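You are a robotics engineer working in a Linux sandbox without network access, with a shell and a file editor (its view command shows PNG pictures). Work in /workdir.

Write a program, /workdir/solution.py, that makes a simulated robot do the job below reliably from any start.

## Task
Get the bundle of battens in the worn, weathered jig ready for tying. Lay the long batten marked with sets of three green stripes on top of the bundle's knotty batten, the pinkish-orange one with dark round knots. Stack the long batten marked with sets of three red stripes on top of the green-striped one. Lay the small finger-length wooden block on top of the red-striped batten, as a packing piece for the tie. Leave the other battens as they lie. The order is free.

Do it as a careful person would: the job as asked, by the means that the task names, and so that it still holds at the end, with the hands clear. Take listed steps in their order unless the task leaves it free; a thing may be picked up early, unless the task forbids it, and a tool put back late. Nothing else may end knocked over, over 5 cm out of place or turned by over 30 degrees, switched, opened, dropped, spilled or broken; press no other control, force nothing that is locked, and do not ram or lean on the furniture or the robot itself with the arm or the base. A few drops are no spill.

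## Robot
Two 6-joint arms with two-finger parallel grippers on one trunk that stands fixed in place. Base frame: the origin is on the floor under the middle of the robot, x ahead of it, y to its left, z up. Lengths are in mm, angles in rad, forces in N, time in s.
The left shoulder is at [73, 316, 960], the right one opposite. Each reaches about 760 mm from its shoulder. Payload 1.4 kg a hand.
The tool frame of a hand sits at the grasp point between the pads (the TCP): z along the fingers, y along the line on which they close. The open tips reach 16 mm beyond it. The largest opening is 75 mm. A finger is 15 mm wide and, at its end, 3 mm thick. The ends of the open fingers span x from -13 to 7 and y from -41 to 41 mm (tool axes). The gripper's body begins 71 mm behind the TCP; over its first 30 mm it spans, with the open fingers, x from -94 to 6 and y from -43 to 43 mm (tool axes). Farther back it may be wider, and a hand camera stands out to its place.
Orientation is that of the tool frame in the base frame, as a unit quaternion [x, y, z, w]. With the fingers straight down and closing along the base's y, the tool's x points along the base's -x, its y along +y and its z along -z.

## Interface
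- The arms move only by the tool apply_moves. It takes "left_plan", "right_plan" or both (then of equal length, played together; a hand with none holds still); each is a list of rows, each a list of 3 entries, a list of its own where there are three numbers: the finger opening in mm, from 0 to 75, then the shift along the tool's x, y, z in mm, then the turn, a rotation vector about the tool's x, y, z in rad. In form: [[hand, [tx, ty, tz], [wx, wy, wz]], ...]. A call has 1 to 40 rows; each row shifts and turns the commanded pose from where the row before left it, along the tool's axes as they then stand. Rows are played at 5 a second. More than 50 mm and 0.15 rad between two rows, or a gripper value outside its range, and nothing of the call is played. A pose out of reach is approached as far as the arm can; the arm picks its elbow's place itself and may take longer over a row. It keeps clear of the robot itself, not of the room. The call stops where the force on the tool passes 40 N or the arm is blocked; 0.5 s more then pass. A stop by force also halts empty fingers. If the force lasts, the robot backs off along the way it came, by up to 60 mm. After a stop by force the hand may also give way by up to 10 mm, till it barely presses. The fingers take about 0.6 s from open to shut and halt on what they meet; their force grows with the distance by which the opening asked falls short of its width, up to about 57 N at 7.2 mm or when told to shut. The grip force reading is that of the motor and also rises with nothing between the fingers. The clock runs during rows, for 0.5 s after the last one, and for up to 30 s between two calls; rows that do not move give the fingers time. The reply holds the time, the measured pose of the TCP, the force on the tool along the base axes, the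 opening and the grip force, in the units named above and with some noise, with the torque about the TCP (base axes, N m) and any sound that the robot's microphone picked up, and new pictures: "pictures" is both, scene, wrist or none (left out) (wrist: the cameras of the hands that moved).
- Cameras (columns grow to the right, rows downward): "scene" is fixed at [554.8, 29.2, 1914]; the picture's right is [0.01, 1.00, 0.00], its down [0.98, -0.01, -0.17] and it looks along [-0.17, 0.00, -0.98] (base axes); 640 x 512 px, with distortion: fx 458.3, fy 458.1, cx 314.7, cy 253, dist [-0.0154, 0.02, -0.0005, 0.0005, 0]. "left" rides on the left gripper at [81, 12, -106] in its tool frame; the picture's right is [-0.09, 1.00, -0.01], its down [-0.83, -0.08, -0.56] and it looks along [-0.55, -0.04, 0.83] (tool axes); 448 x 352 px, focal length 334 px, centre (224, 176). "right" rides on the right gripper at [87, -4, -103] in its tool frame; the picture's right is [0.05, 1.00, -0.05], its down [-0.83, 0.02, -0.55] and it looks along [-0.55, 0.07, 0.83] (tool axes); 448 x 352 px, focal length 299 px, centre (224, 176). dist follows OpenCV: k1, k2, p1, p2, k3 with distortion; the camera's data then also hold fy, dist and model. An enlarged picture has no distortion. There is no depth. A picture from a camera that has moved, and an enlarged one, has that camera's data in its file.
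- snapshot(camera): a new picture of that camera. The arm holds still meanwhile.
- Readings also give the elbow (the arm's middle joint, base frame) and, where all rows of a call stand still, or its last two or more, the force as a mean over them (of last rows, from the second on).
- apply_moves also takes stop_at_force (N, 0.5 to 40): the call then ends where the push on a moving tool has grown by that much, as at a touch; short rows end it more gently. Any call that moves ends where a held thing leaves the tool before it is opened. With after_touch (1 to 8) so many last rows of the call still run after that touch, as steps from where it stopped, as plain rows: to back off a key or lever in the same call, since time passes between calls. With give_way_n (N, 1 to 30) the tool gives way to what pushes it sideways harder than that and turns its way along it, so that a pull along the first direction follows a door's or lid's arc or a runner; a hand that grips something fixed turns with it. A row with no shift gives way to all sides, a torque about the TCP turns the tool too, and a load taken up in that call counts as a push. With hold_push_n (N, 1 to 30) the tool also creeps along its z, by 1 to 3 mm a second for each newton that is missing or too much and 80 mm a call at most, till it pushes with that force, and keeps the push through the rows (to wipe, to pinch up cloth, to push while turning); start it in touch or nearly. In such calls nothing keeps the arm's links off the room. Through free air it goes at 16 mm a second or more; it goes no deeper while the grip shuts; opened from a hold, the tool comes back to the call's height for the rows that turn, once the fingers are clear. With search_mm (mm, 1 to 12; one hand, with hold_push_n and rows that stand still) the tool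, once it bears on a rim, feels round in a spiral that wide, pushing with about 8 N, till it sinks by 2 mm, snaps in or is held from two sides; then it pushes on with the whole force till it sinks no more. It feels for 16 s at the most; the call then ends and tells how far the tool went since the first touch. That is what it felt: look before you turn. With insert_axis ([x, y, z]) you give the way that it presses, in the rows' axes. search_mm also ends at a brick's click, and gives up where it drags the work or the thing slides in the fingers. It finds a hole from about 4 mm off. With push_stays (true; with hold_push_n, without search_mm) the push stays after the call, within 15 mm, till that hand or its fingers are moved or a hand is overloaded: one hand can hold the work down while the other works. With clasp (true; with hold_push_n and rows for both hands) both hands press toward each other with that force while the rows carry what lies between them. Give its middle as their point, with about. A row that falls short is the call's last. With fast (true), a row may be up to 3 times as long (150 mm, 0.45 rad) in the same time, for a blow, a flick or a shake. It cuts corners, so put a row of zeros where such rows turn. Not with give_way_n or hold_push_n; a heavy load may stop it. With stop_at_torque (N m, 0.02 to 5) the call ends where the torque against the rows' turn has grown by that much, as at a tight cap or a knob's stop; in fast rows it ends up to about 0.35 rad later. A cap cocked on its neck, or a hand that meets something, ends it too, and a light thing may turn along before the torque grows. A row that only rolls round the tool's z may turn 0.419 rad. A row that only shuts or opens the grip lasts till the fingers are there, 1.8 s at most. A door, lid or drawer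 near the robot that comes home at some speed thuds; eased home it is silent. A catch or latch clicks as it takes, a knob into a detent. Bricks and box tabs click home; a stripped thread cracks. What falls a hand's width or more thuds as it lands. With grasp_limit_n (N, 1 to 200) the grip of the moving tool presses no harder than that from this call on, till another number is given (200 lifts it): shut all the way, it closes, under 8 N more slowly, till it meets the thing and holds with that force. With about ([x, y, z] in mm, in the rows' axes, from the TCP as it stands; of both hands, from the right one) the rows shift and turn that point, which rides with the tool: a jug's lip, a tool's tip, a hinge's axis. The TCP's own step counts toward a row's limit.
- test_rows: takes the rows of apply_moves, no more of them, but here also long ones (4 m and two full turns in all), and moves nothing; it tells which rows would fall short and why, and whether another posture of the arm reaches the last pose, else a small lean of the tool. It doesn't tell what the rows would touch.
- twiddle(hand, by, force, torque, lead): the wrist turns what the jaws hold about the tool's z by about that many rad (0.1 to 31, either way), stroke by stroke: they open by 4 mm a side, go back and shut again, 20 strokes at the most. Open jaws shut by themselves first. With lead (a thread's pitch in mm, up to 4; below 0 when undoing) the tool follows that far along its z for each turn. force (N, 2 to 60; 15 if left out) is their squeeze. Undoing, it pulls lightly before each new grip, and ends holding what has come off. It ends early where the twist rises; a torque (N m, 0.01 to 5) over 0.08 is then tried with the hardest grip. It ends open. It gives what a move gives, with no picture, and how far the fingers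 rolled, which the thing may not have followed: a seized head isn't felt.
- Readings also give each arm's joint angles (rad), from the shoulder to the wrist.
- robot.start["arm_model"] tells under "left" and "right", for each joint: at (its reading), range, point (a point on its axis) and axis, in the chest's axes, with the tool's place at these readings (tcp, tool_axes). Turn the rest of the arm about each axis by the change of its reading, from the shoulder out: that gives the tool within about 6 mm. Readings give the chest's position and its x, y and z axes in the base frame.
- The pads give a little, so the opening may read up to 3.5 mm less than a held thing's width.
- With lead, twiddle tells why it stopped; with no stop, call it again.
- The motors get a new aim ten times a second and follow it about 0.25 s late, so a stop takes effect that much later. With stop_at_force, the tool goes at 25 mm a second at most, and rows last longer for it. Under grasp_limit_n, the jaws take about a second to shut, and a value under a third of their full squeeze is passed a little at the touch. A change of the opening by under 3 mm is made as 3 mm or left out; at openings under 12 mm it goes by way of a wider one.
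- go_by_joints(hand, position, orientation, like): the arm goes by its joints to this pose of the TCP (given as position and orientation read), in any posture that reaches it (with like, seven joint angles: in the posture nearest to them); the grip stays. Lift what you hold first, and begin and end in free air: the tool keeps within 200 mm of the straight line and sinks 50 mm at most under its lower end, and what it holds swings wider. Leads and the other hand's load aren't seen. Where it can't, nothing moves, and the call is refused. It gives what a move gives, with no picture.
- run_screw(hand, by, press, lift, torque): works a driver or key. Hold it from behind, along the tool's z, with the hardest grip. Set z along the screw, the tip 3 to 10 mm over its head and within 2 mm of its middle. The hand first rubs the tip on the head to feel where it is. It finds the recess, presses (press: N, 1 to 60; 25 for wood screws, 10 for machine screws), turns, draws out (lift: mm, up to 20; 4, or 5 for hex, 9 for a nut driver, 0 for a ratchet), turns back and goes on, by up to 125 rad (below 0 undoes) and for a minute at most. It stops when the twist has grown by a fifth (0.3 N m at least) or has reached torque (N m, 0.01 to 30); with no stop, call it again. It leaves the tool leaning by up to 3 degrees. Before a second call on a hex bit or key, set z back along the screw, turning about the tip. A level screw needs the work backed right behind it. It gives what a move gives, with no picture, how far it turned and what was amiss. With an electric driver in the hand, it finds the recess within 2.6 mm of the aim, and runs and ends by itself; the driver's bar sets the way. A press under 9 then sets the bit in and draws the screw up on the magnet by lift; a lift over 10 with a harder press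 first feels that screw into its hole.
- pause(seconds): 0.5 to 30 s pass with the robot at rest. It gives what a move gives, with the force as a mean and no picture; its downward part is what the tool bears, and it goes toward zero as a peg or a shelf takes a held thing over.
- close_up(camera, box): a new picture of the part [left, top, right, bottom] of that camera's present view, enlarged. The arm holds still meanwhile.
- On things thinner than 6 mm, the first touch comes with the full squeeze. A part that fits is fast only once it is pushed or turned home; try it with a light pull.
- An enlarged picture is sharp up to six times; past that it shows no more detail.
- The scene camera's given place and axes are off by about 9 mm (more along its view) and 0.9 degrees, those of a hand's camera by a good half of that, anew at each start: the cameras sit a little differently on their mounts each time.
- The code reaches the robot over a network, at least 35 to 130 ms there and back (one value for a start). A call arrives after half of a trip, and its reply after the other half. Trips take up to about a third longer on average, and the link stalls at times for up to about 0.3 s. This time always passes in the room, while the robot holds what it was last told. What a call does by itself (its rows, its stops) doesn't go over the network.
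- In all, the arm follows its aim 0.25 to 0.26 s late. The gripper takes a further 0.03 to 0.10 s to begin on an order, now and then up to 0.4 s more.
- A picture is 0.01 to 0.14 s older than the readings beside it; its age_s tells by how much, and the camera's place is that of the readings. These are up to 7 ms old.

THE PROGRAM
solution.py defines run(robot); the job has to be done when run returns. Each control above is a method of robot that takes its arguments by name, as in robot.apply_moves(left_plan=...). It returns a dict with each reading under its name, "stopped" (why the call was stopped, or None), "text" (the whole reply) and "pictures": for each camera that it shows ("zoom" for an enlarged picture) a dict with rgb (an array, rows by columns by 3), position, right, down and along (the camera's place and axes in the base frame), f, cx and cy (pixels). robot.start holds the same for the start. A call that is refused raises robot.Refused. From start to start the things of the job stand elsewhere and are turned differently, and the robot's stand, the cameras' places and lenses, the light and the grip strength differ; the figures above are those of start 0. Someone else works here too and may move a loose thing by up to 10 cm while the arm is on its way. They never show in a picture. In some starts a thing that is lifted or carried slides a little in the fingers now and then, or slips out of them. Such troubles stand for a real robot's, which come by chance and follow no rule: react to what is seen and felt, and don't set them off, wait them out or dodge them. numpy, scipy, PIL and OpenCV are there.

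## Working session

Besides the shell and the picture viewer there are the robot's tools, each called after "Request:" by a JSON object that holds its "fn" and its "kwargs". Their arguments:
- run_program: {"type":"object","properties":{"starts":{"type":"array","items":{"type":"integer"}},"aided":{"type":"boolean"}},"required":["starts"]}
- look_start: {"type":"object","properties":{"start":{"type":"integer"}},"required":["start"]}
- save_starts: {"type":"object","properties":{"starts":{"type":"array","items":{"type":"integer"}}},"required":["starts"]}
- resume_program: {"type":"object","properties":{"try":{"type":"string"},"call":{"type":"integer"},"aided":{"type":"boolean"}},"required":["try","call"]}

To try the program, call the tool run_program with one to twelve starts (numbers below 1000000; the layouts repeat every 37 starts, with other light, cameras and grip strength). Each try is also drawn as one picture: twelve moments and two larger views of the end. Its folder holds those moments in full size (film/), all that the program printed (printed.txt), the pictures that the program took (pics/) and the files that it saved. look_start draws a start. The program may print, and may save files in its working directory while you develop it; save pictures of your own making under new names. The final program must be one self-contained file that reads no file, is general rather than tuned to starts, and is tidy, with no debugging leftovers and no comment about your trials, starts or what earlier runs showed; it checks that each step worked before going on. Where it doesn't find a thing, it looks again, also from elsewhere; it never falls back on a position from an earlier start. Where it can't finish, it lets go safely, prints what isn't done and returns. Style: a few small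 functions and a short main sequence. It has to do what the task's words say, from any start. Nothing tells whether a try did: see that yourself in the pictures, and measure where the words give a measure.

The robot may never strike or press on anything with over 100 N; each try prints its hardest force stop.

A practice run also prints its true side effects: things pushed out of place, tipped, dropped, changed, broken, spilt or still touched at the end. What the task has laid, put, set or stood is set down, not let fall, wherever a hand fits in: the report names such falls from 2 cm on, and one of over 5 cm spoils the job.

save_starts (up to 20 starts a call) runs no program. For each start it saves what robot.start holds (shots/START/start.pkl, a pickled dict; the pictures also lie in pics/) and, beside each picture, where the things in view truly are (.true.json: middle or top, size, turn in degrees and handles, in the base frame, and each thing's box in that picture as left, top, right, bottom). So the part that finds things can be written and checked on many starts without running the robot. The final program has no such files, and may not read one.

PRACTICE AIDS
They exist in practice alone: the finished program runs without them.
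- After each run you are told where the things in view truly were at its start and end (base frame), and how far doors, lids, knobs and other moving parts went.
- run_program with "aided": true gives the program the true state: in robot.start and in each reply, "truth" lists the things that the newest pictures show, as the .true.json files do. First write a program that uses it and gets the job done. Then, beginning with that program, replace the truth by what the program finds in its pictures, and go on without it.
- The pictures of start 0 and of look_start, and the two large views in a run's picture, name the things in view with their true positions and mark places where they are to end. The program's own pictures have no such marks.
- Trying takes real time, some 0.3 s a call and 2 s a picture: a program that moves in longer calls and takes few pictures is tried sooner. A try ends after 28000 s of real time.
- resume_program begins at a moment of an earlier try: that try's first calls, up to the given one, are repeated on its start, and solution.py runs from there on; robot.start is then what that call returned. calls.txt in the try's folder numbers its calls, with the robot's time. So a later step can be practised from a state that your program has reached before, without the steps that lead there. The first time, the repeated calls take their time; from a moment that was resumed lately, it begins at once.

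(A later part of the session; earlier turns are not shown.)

View /workdir/pics/m0.png

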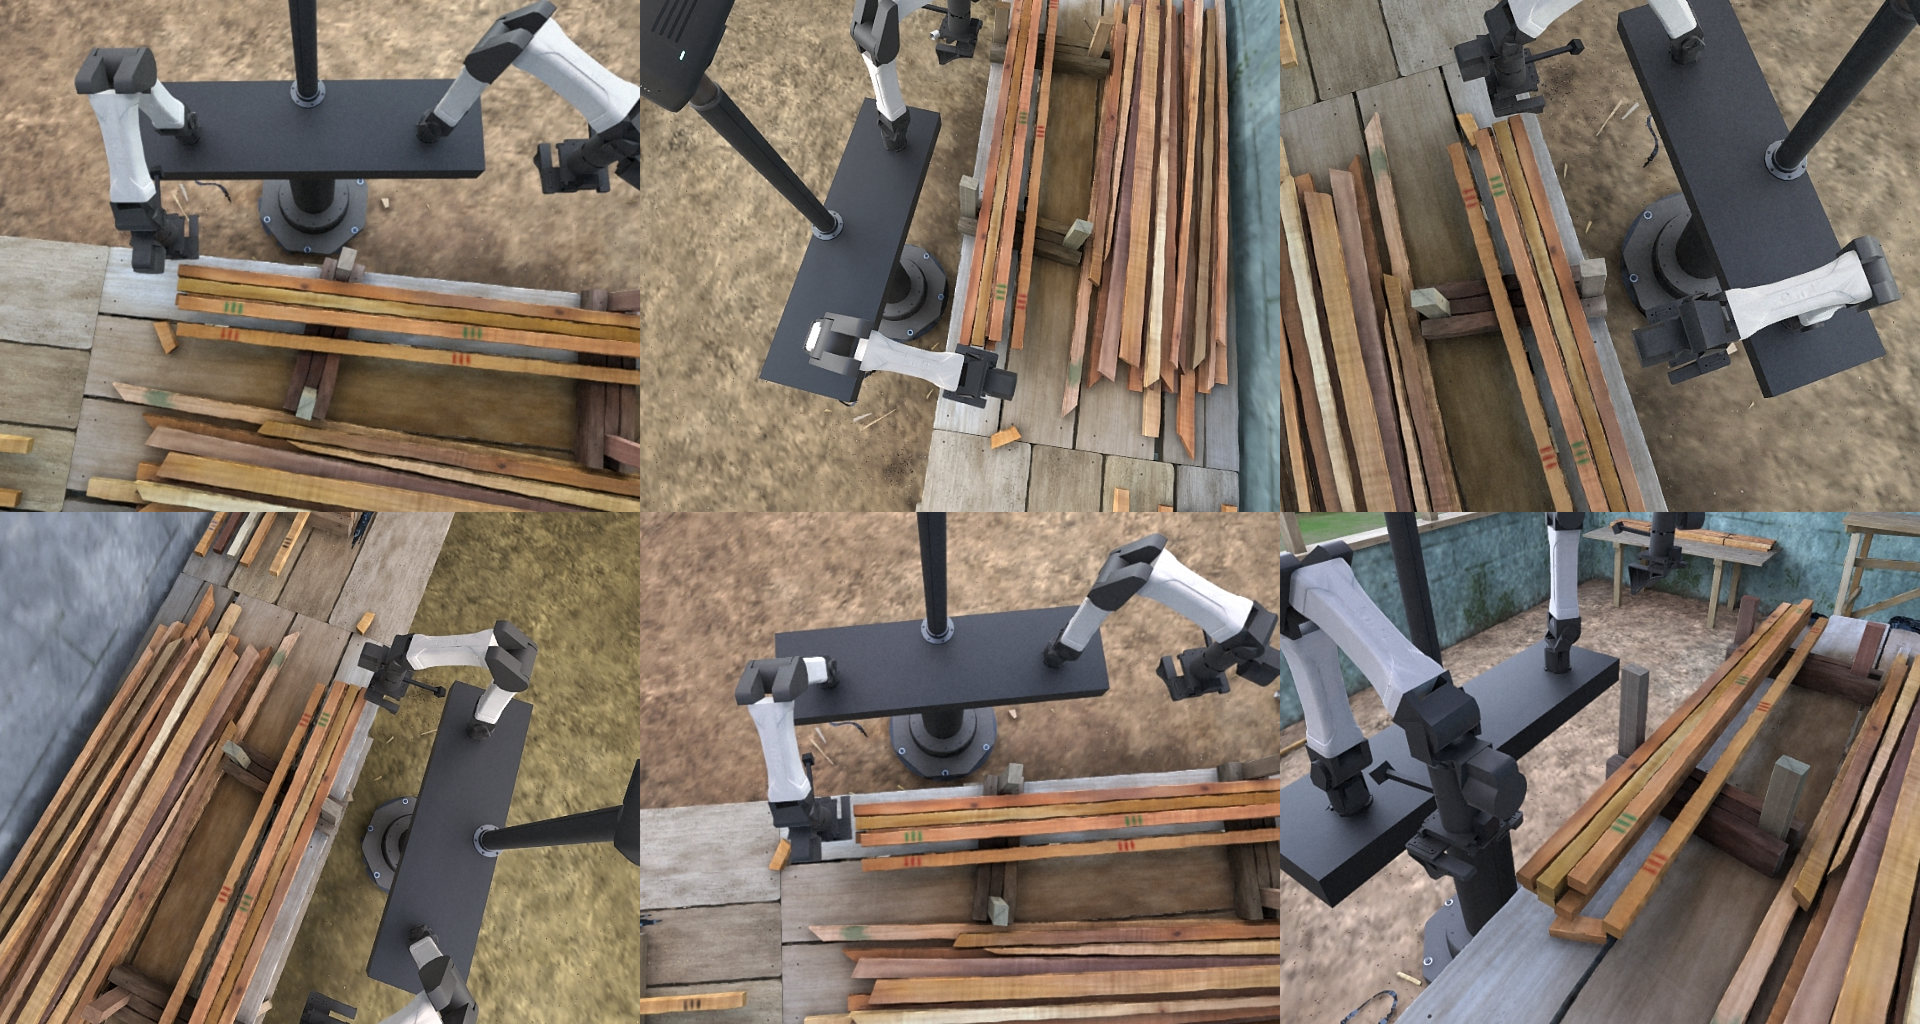

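View /workdir/pics/m6.png

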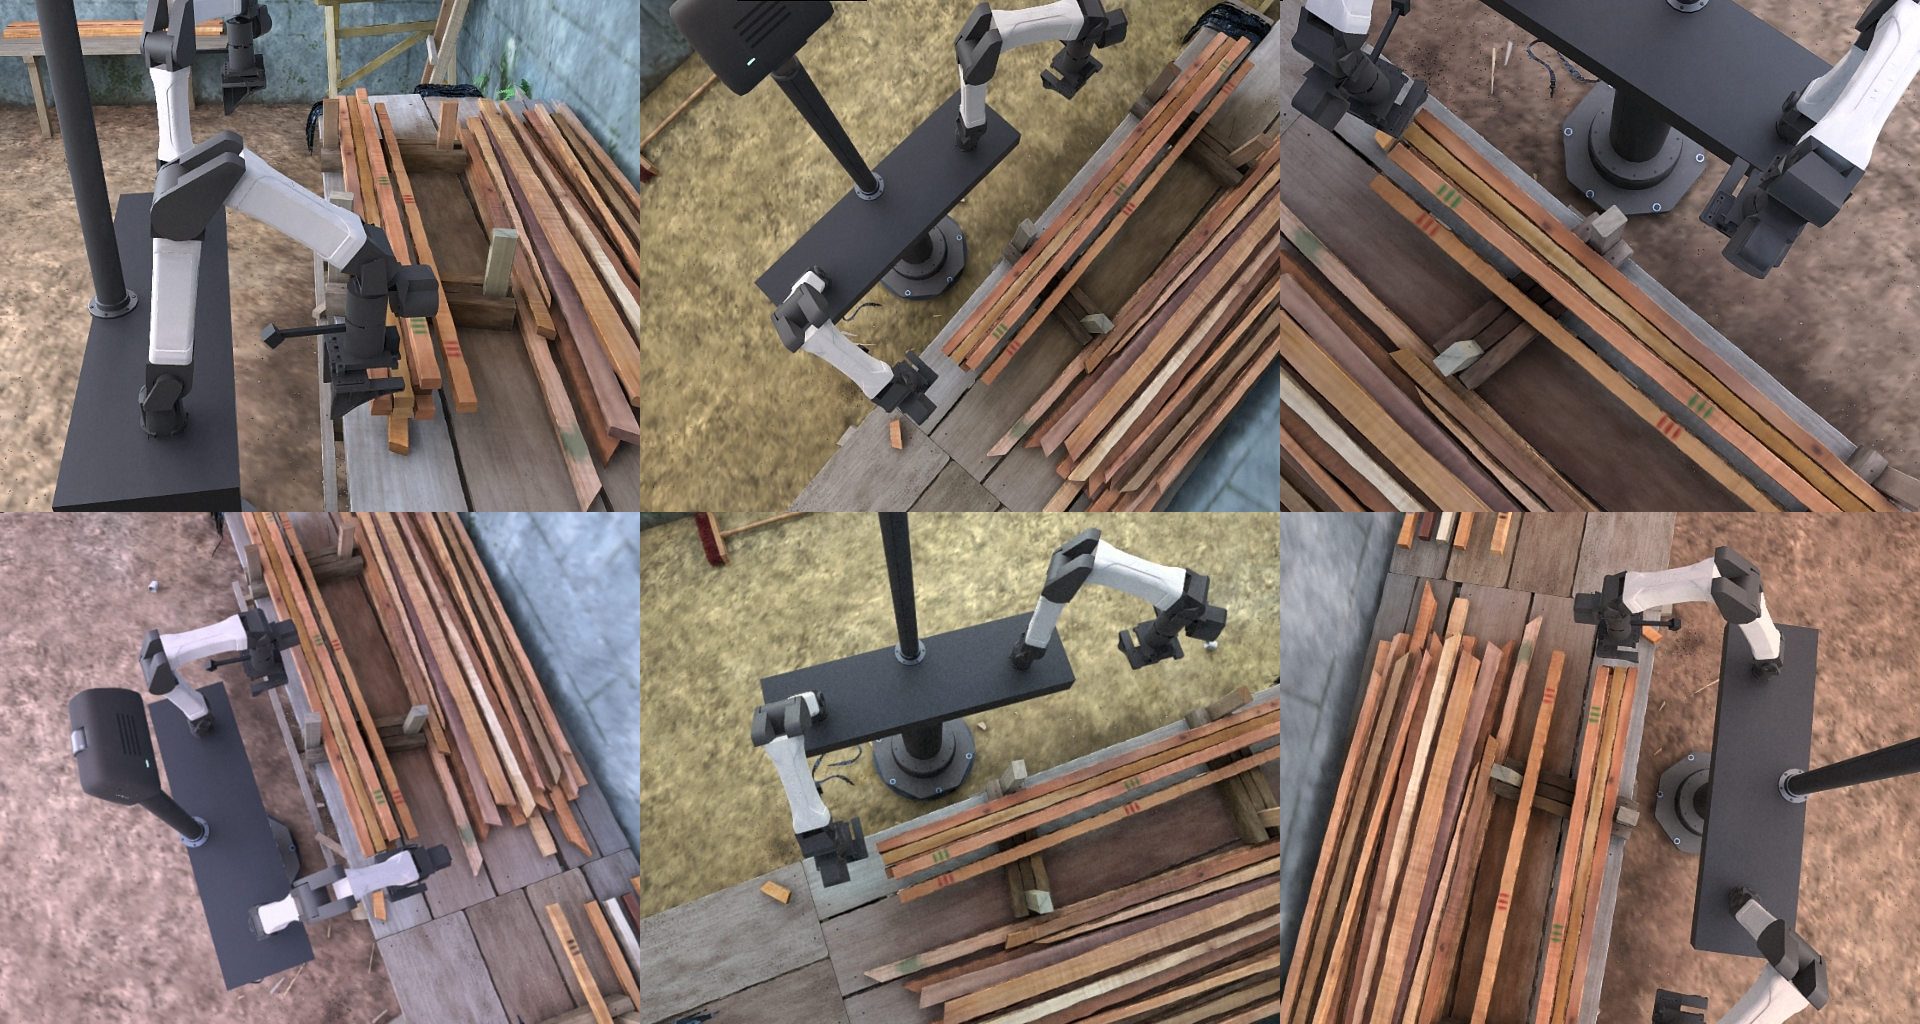

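View /workdir/pics/m12.png

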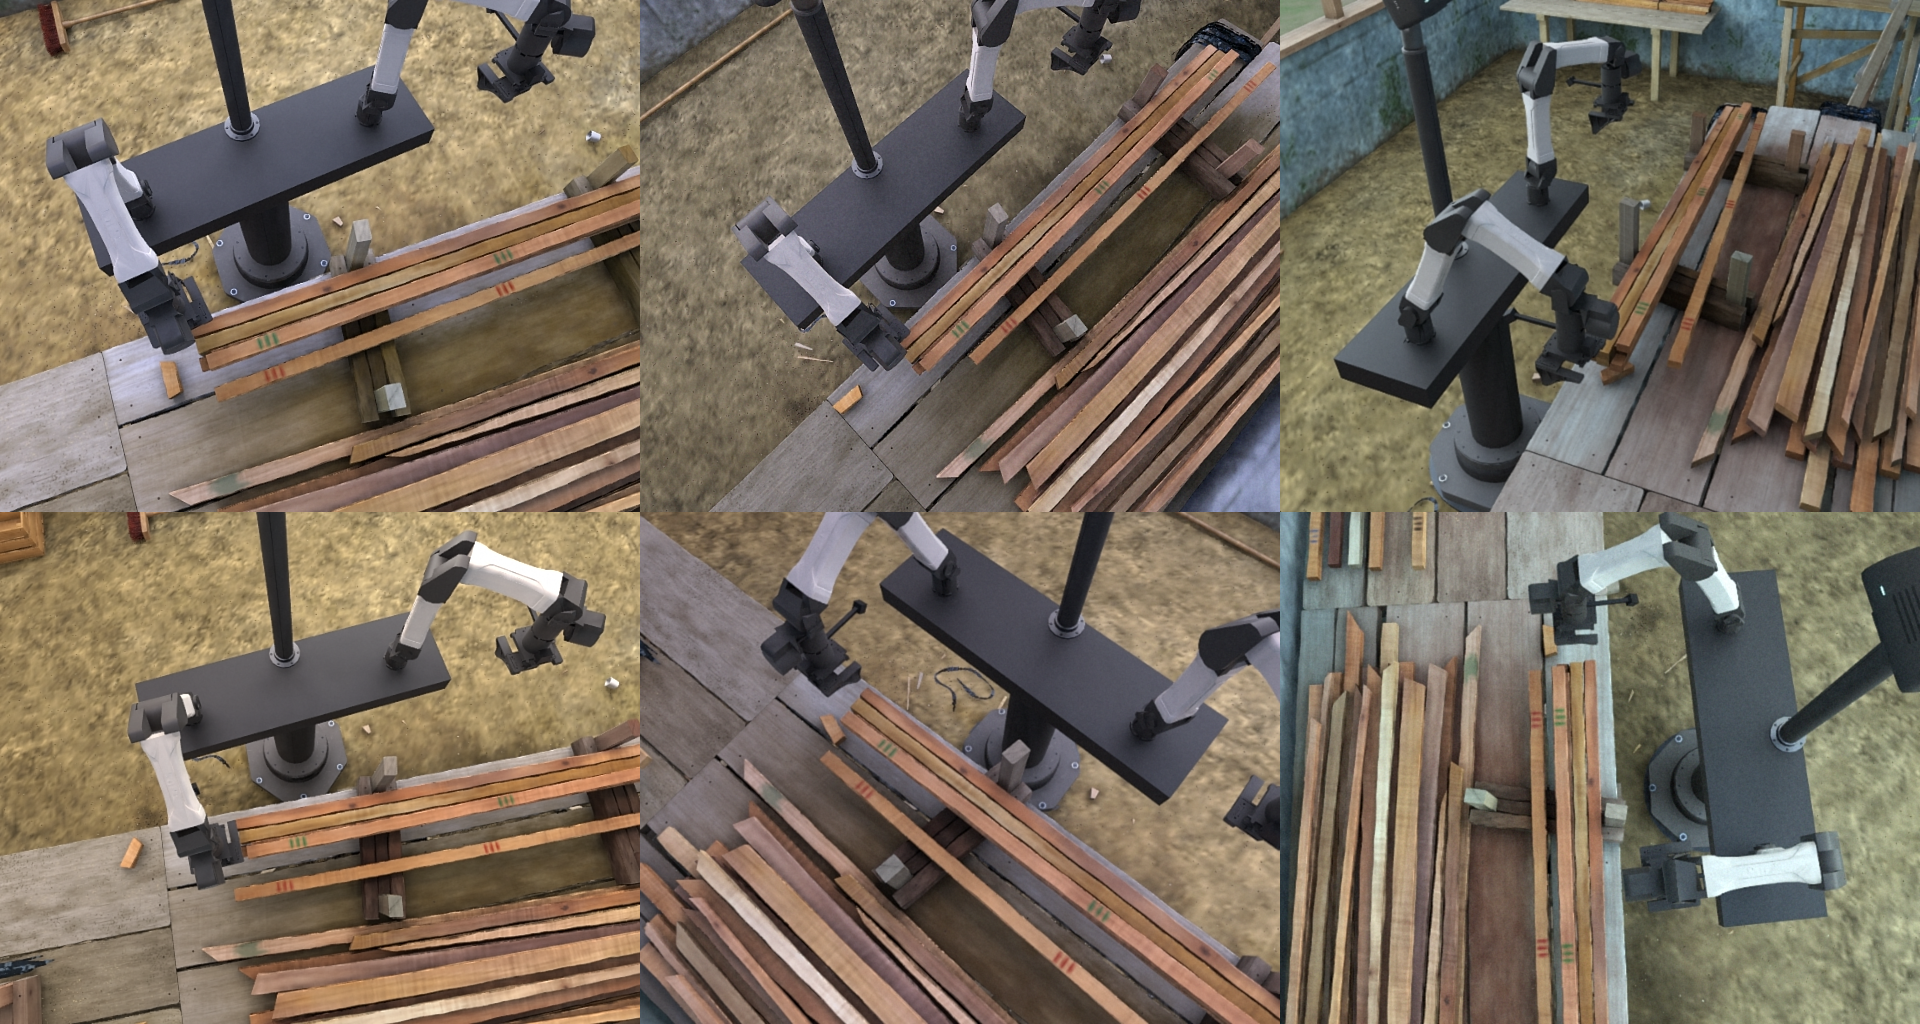

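View /workdir/pics/m18.png

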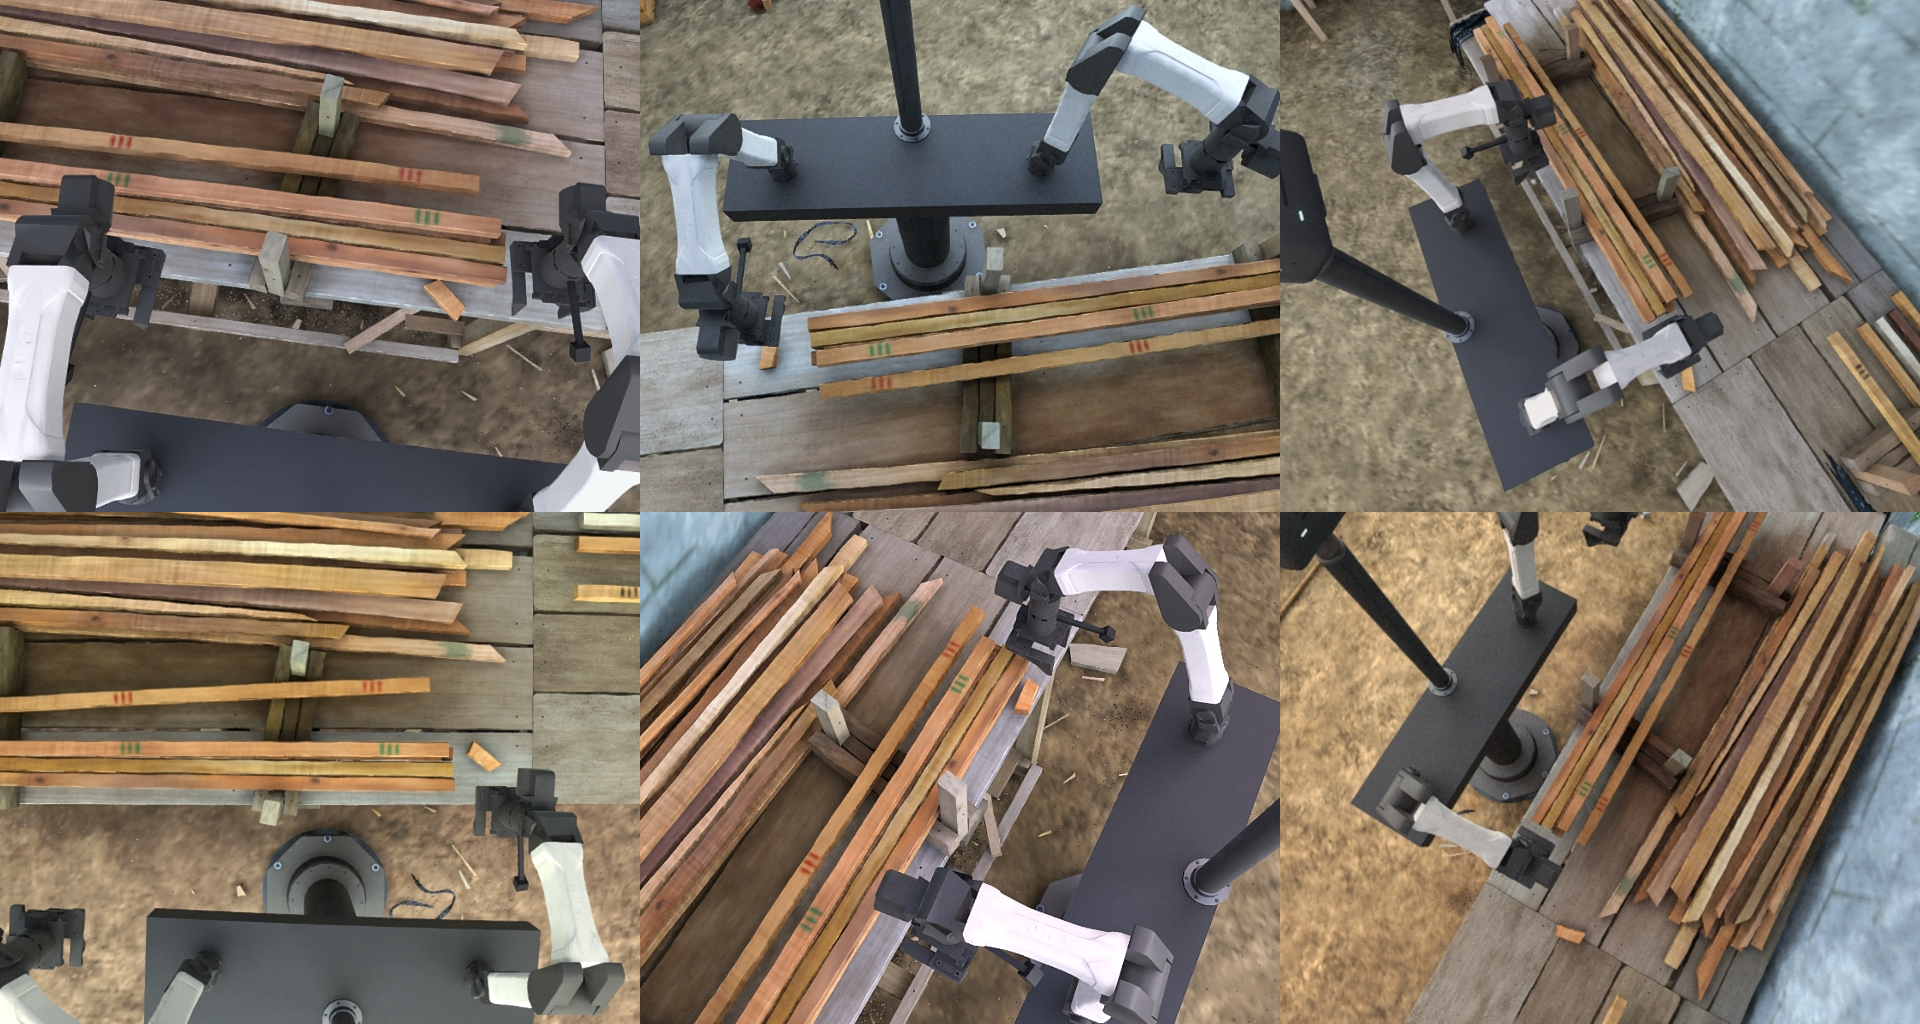

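View /workdir/pics/m24.png

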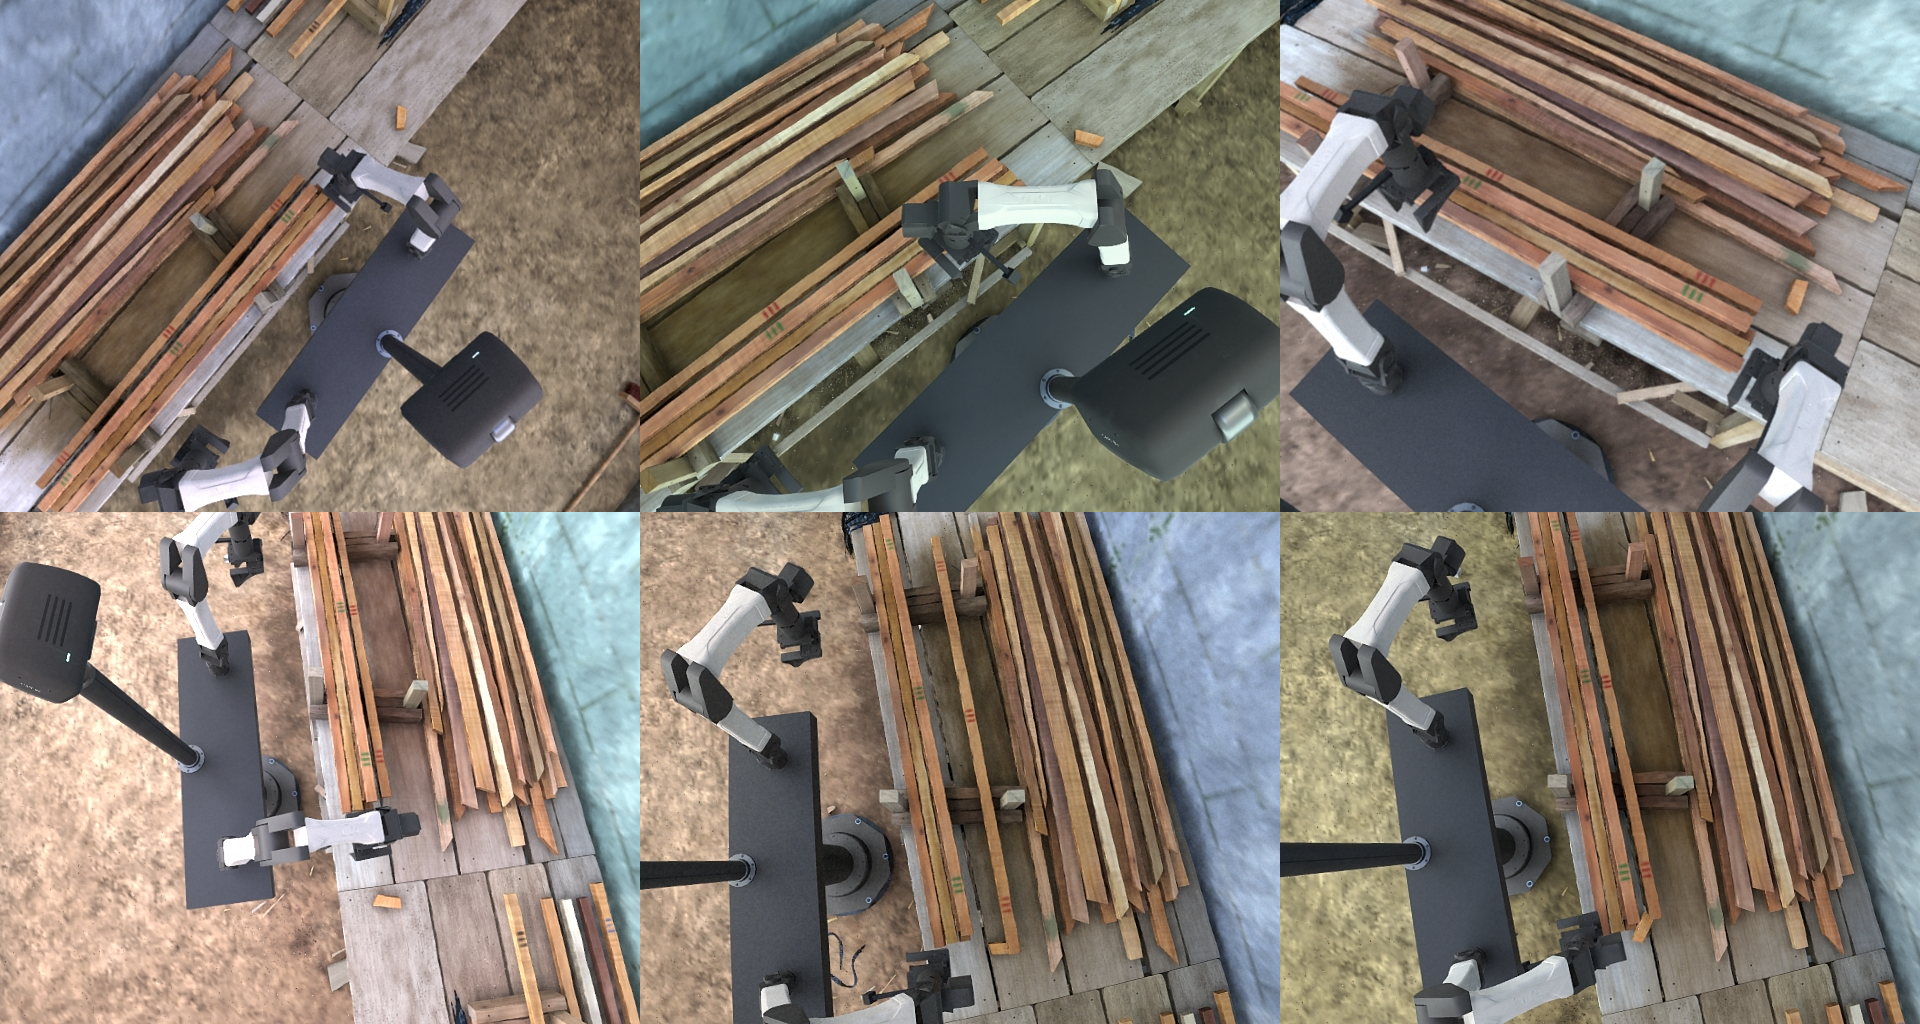

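View /workdir/pics/m30.png

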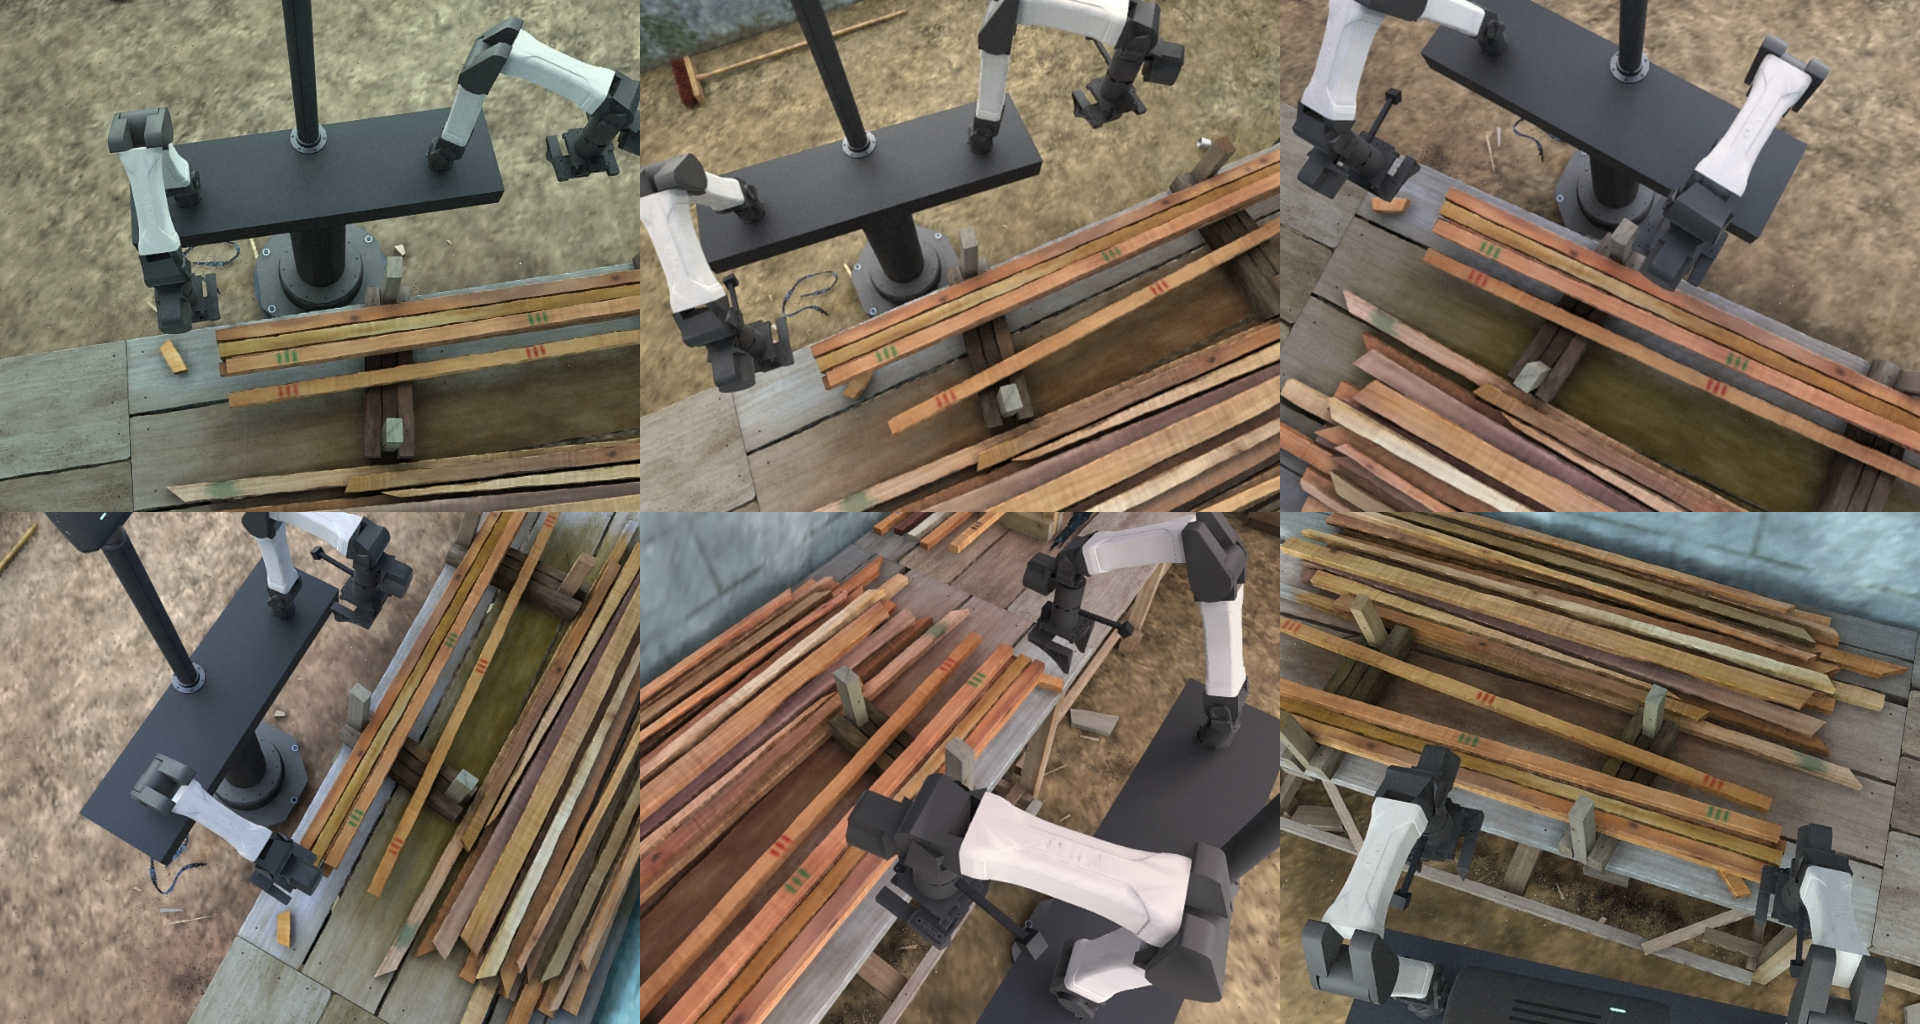

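```bash
cd /workdir; cat > lay.py <<'E'
import json,numpy as np,cv2
def things(s):
    th={}
    for c in ('scene','right','left'):
        for x in json.load(open(f'shots/{s}/pics/000_{c}.true.json'))['things']:
            th[(x['name'],x['size'][0])]=x
    return list(th.values())
if __name__=='__main__':
  W=240;H=300
  im=np.full((H*5,W*8,3),255,np.uint8)
  for s in range(37):
    t=things(s)
    k=[x for x in t if x['name'].startswith('knotty')][0]
    a=np.radians(k['yaw']); u=np.array([np.cos(a),np.sin(a)]); v=np.array([-u[1],u[0]])
    o=np.array(k['centre'][:2])+657*u
    sub=np.full((H,W,3),255,np.uint8)
    for x in sorted(t,key=lambda x:x['name'].startswith('short')):
        b=np.radians(x['yaw']); e=np.array([np.cos(b),np.sin(b)]); n=np.array([-e[1],e[0]])
        P=np.array([np.array(x['centre'][:2])+i*e*x['size'][0]/2+j*n*16 for i,j in((1,1),(1,-1),(-1,-1),(-1,1))])-o
        Q=np.c_[P@v*.5+70,P@u*.5+70]
        col={'gre':(0,160,0),'red':(0,0,255),'sho':(255,0,0)}.get(x['name'][:3],(120,120,120))
        cv2.polylines(sub,[np.int32(Q*16)],True,col,1,cv2.LINE_AA,4)
        if x['name'][:3]=='sho': bl=((np.array(x['centre'][:2])-o)@u,(np.array(x['centre'][:2])-o)@v,(x['yaw']-k['yaw']+90)%180-90)
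        if x['name'][:3]=='red': rd=((np.array(x['centre'][:2])-k['centre'][:2])@u,(np.array(x['centre'][:2])-k['centre'][:2])@v,(x['yaw']-k['yaw']+90)%180-90)
    print(s,'block',np.round(bl),'red',np.round(rd))
    cv2.putText(sub,str(s),(5,290),0,.7,(0,0,0),2); cv2.rectangle(sub,(0,0),(W,H),(0,0,0))
    im[s//8*H:s//8*H+H,s%8*W:s%8*W+W]=sub
  cv2.imwrite('pics/lay.png',im)
E
python lay.py
cat > lib0.py <<'E'
import numpy as np, cv2, pickle
from scipy.spatial.transform import Rotation as Rot
np.set_printoptions(precision=1, suppress=True, linewidth=200)
def frame(yaw, lean=0, pitch=0):
    """tool x toward yaw; fingers down"""
    x=np.array([np.cos(yaw),np.sin(yaw),0]); z=np.array([0,0,-1.]); 
    return Rot.from_matrix(np.c_[x,np.cross(z,x),z])*Rot.from_rotvec([lean,0,0])*Rot.from_rotvec([0,pitch,0])
class Arm:
    def __init__(s,robot,side):
        s.robot=robot; s.side=side; s.read(robot.start); s.cp=s.p.copy(); s.cR=s.R; s.open=75
    def read(s,r):
        s.p=np.array(r[s.side+'_position']); s.R=Rot.from_quat(r[s.side+'_orientation']); s.r=r
    def n(s,p,R,v=40,w=.12):
        return max(1,int(np.ceil(max(np.linalg.norm(p-s.cp)/v,(s.cR.inv()*R).magnitude()/w))))
    def rows(s,p,R,n):
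        p=np.array(p,float); d=(p-s.cp)/n; w=(s.cR.inv()*R).as_rotvec()/n; out=[]
        for i in range(n):
            out.append([float(s.open),s.cR.inv().apply(d).tolist(),w.tolist()]); s.cR=s.cR*Rot.from_rotvec(w)
        s.cp=p
        return out
    def go(s,p=None,R=None,open=None,v=40,w=.12,hold=0,**k):
        p=s.cp if p is None else np.array(p,float); R=s.cR if R is None else R
        if open is not None: s.open=open
        rows=s.rows(p,R,s.n(p,R,v,w))+[[float(s.open),[0,0,0],[0,0,0]]]*hold
        r=s.robot.apply_moves(**{s.side+'_plan':rows},**k); s.read(r); s.show(); return r
    def show(s):
        r=s.r
        print(s.side,'t',r['time_s'],'cmd',s.cp,'err',s.p-s.cp,'rot',np.degrees((s.R*s.cR.inv()).as_rotvec()),'F',r[s.side+'_ft_force'],'M',r[s.side+'_moment'],'op',r[s.side+'_opening'],r[s.side+'_grip_force'],r['stopped'])
def T(r,name):
    for x in r.get('truth',[]):
        if x['name'].startswith(name): return x
E
cat lib0.py - > solution.py <<'E'
def run(robot):
    L=Arm(robot,'left'); R=Arm(robot,'right'); log=[]
    print(type(robot.start['truth']), str(robot.start['truth'])[:400])
    g=T(robot.start,'green'); c=np.array(g['centre']); yaw=np.radians(g['yaw'])
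    R.go([300,-400,1050])
    log.append(R.go([400,-350,1050],pictures='wrist'))
    log.append(L.go(c+[-40,0,150],frame(yaw),pictures='both')); print(log[-1]['text'])
    log.append(robot.close_up(camera='scene',box=[150,220,350,380])); print({k:v for k,v in log[-1]['pictures']['zoom'].items() if k!='rgb'},log[-1]['pictures']['zoom']['rgb'].shape,log[-1]['text'])
    log.append(L.go(c+[0,0,80],pictures='wrist')); print(log[-1]['text'][:300])
    log.append(L.go(c+[0,0,40],pictures='wrist'))
    for i in range(4): L.go(L.cp+[-1,0,0])
    for i in range(6): L.go(L.cp+[1,0,0])
    L.go();L.go()
    log.append(L.go(open=0,pictures='wrist'))
    log.append(L.go(open=32,pictures='wrist'))
    pickle.dump(log,open('log.pkl','wb'))
E
```

```text
0 block [ 30. 162. -57.] red [ -7. 128.   1.]
1 block [213. 138. -61.] red [ -5. 128.   1.]
2 block [40. 99. 10.] red [ -7. 129.   1.]
3 block [259.  92.  -8.] red [-22. 137.  -1.]
4 block [211.  94.  65.] red [ -5. 128.   0.]
5 block [-25.  78. -65.] red [ -6. 128.   1.]
6 block [-21.  33.  -5.] red [ -6. 128.   1.]
7 block [273.  44.  48.] red [ -5. 128.   0.]
8 block [ 61.  45. -82.] red [ -6. 129.   1.]
9 block [133. -20. -13.] red [ -4. 128.   0.]
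10 block [303.  11. -46.] red [ -6. 129.   1.]
11 block [144. -24.  62.] red [ 27. 217.  -1.]
12 block [ 80.  61. -89.] red [ -5. 128.   1.]
13 block [177.  -1.  -2.] red [-113.  156.   -1.]
14 block [-39.  50. -37.] red [-47. 149.   3.]
15 block [299.  15.  59.] red [ 37. 173.   0.]
16 block [ 37.  94. -19.] red [-23. 179.  -1.]
17 block [ 92. 101.   4.] red [ -6. 129.   1.]
18 block [-81. -35. -39.] red [-44. 158.   1.]
19 block [110.  28.  81.] red [ -6. 128.   1.]
20 block [180.  20. -23.] red [ -5. 128.   1.]
21 block [ 94.  59. -37.] red [-45. 177.   4.]
22 block [-45. -34.   8.] red [ 73. 143.   1.]
23 block [223. 233. -77.] red [ -6. 129.   0.]
24 block [383.  21.  37.] red [ -6. 128.   1.]
25 block [257.   8. -55.] red [ -6. 129.   0.]
26 block [ 55. 228. -86.] red [ -6. 128.   1.]
27 block [265.  86.  77.] red [-29. 118.   0.]
28 block [ 52. 172.  85.] red [ 62. 201.  -1.]
29 block [ 17. 105. -36.] red [ -6. 129.   1.]
30 block [114.   6. -64.] red [ -4. 129.   0.]
31 block [-57.  77.  36.] red [-88. 173.   3.]
32 block [145.  72.  25.] red [ -7. 128.   1.]
33 block [154.  38.  30.] red [ -7. 169.   2.]
34 block [ 39. -13. -78.] red [ 21. 161.   2.]
35 block [-75.  -6. -41.] red [-40. 199.  -4.]
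36 block [ 35. -20. -43.] red [ -6. 129.   1.]
```

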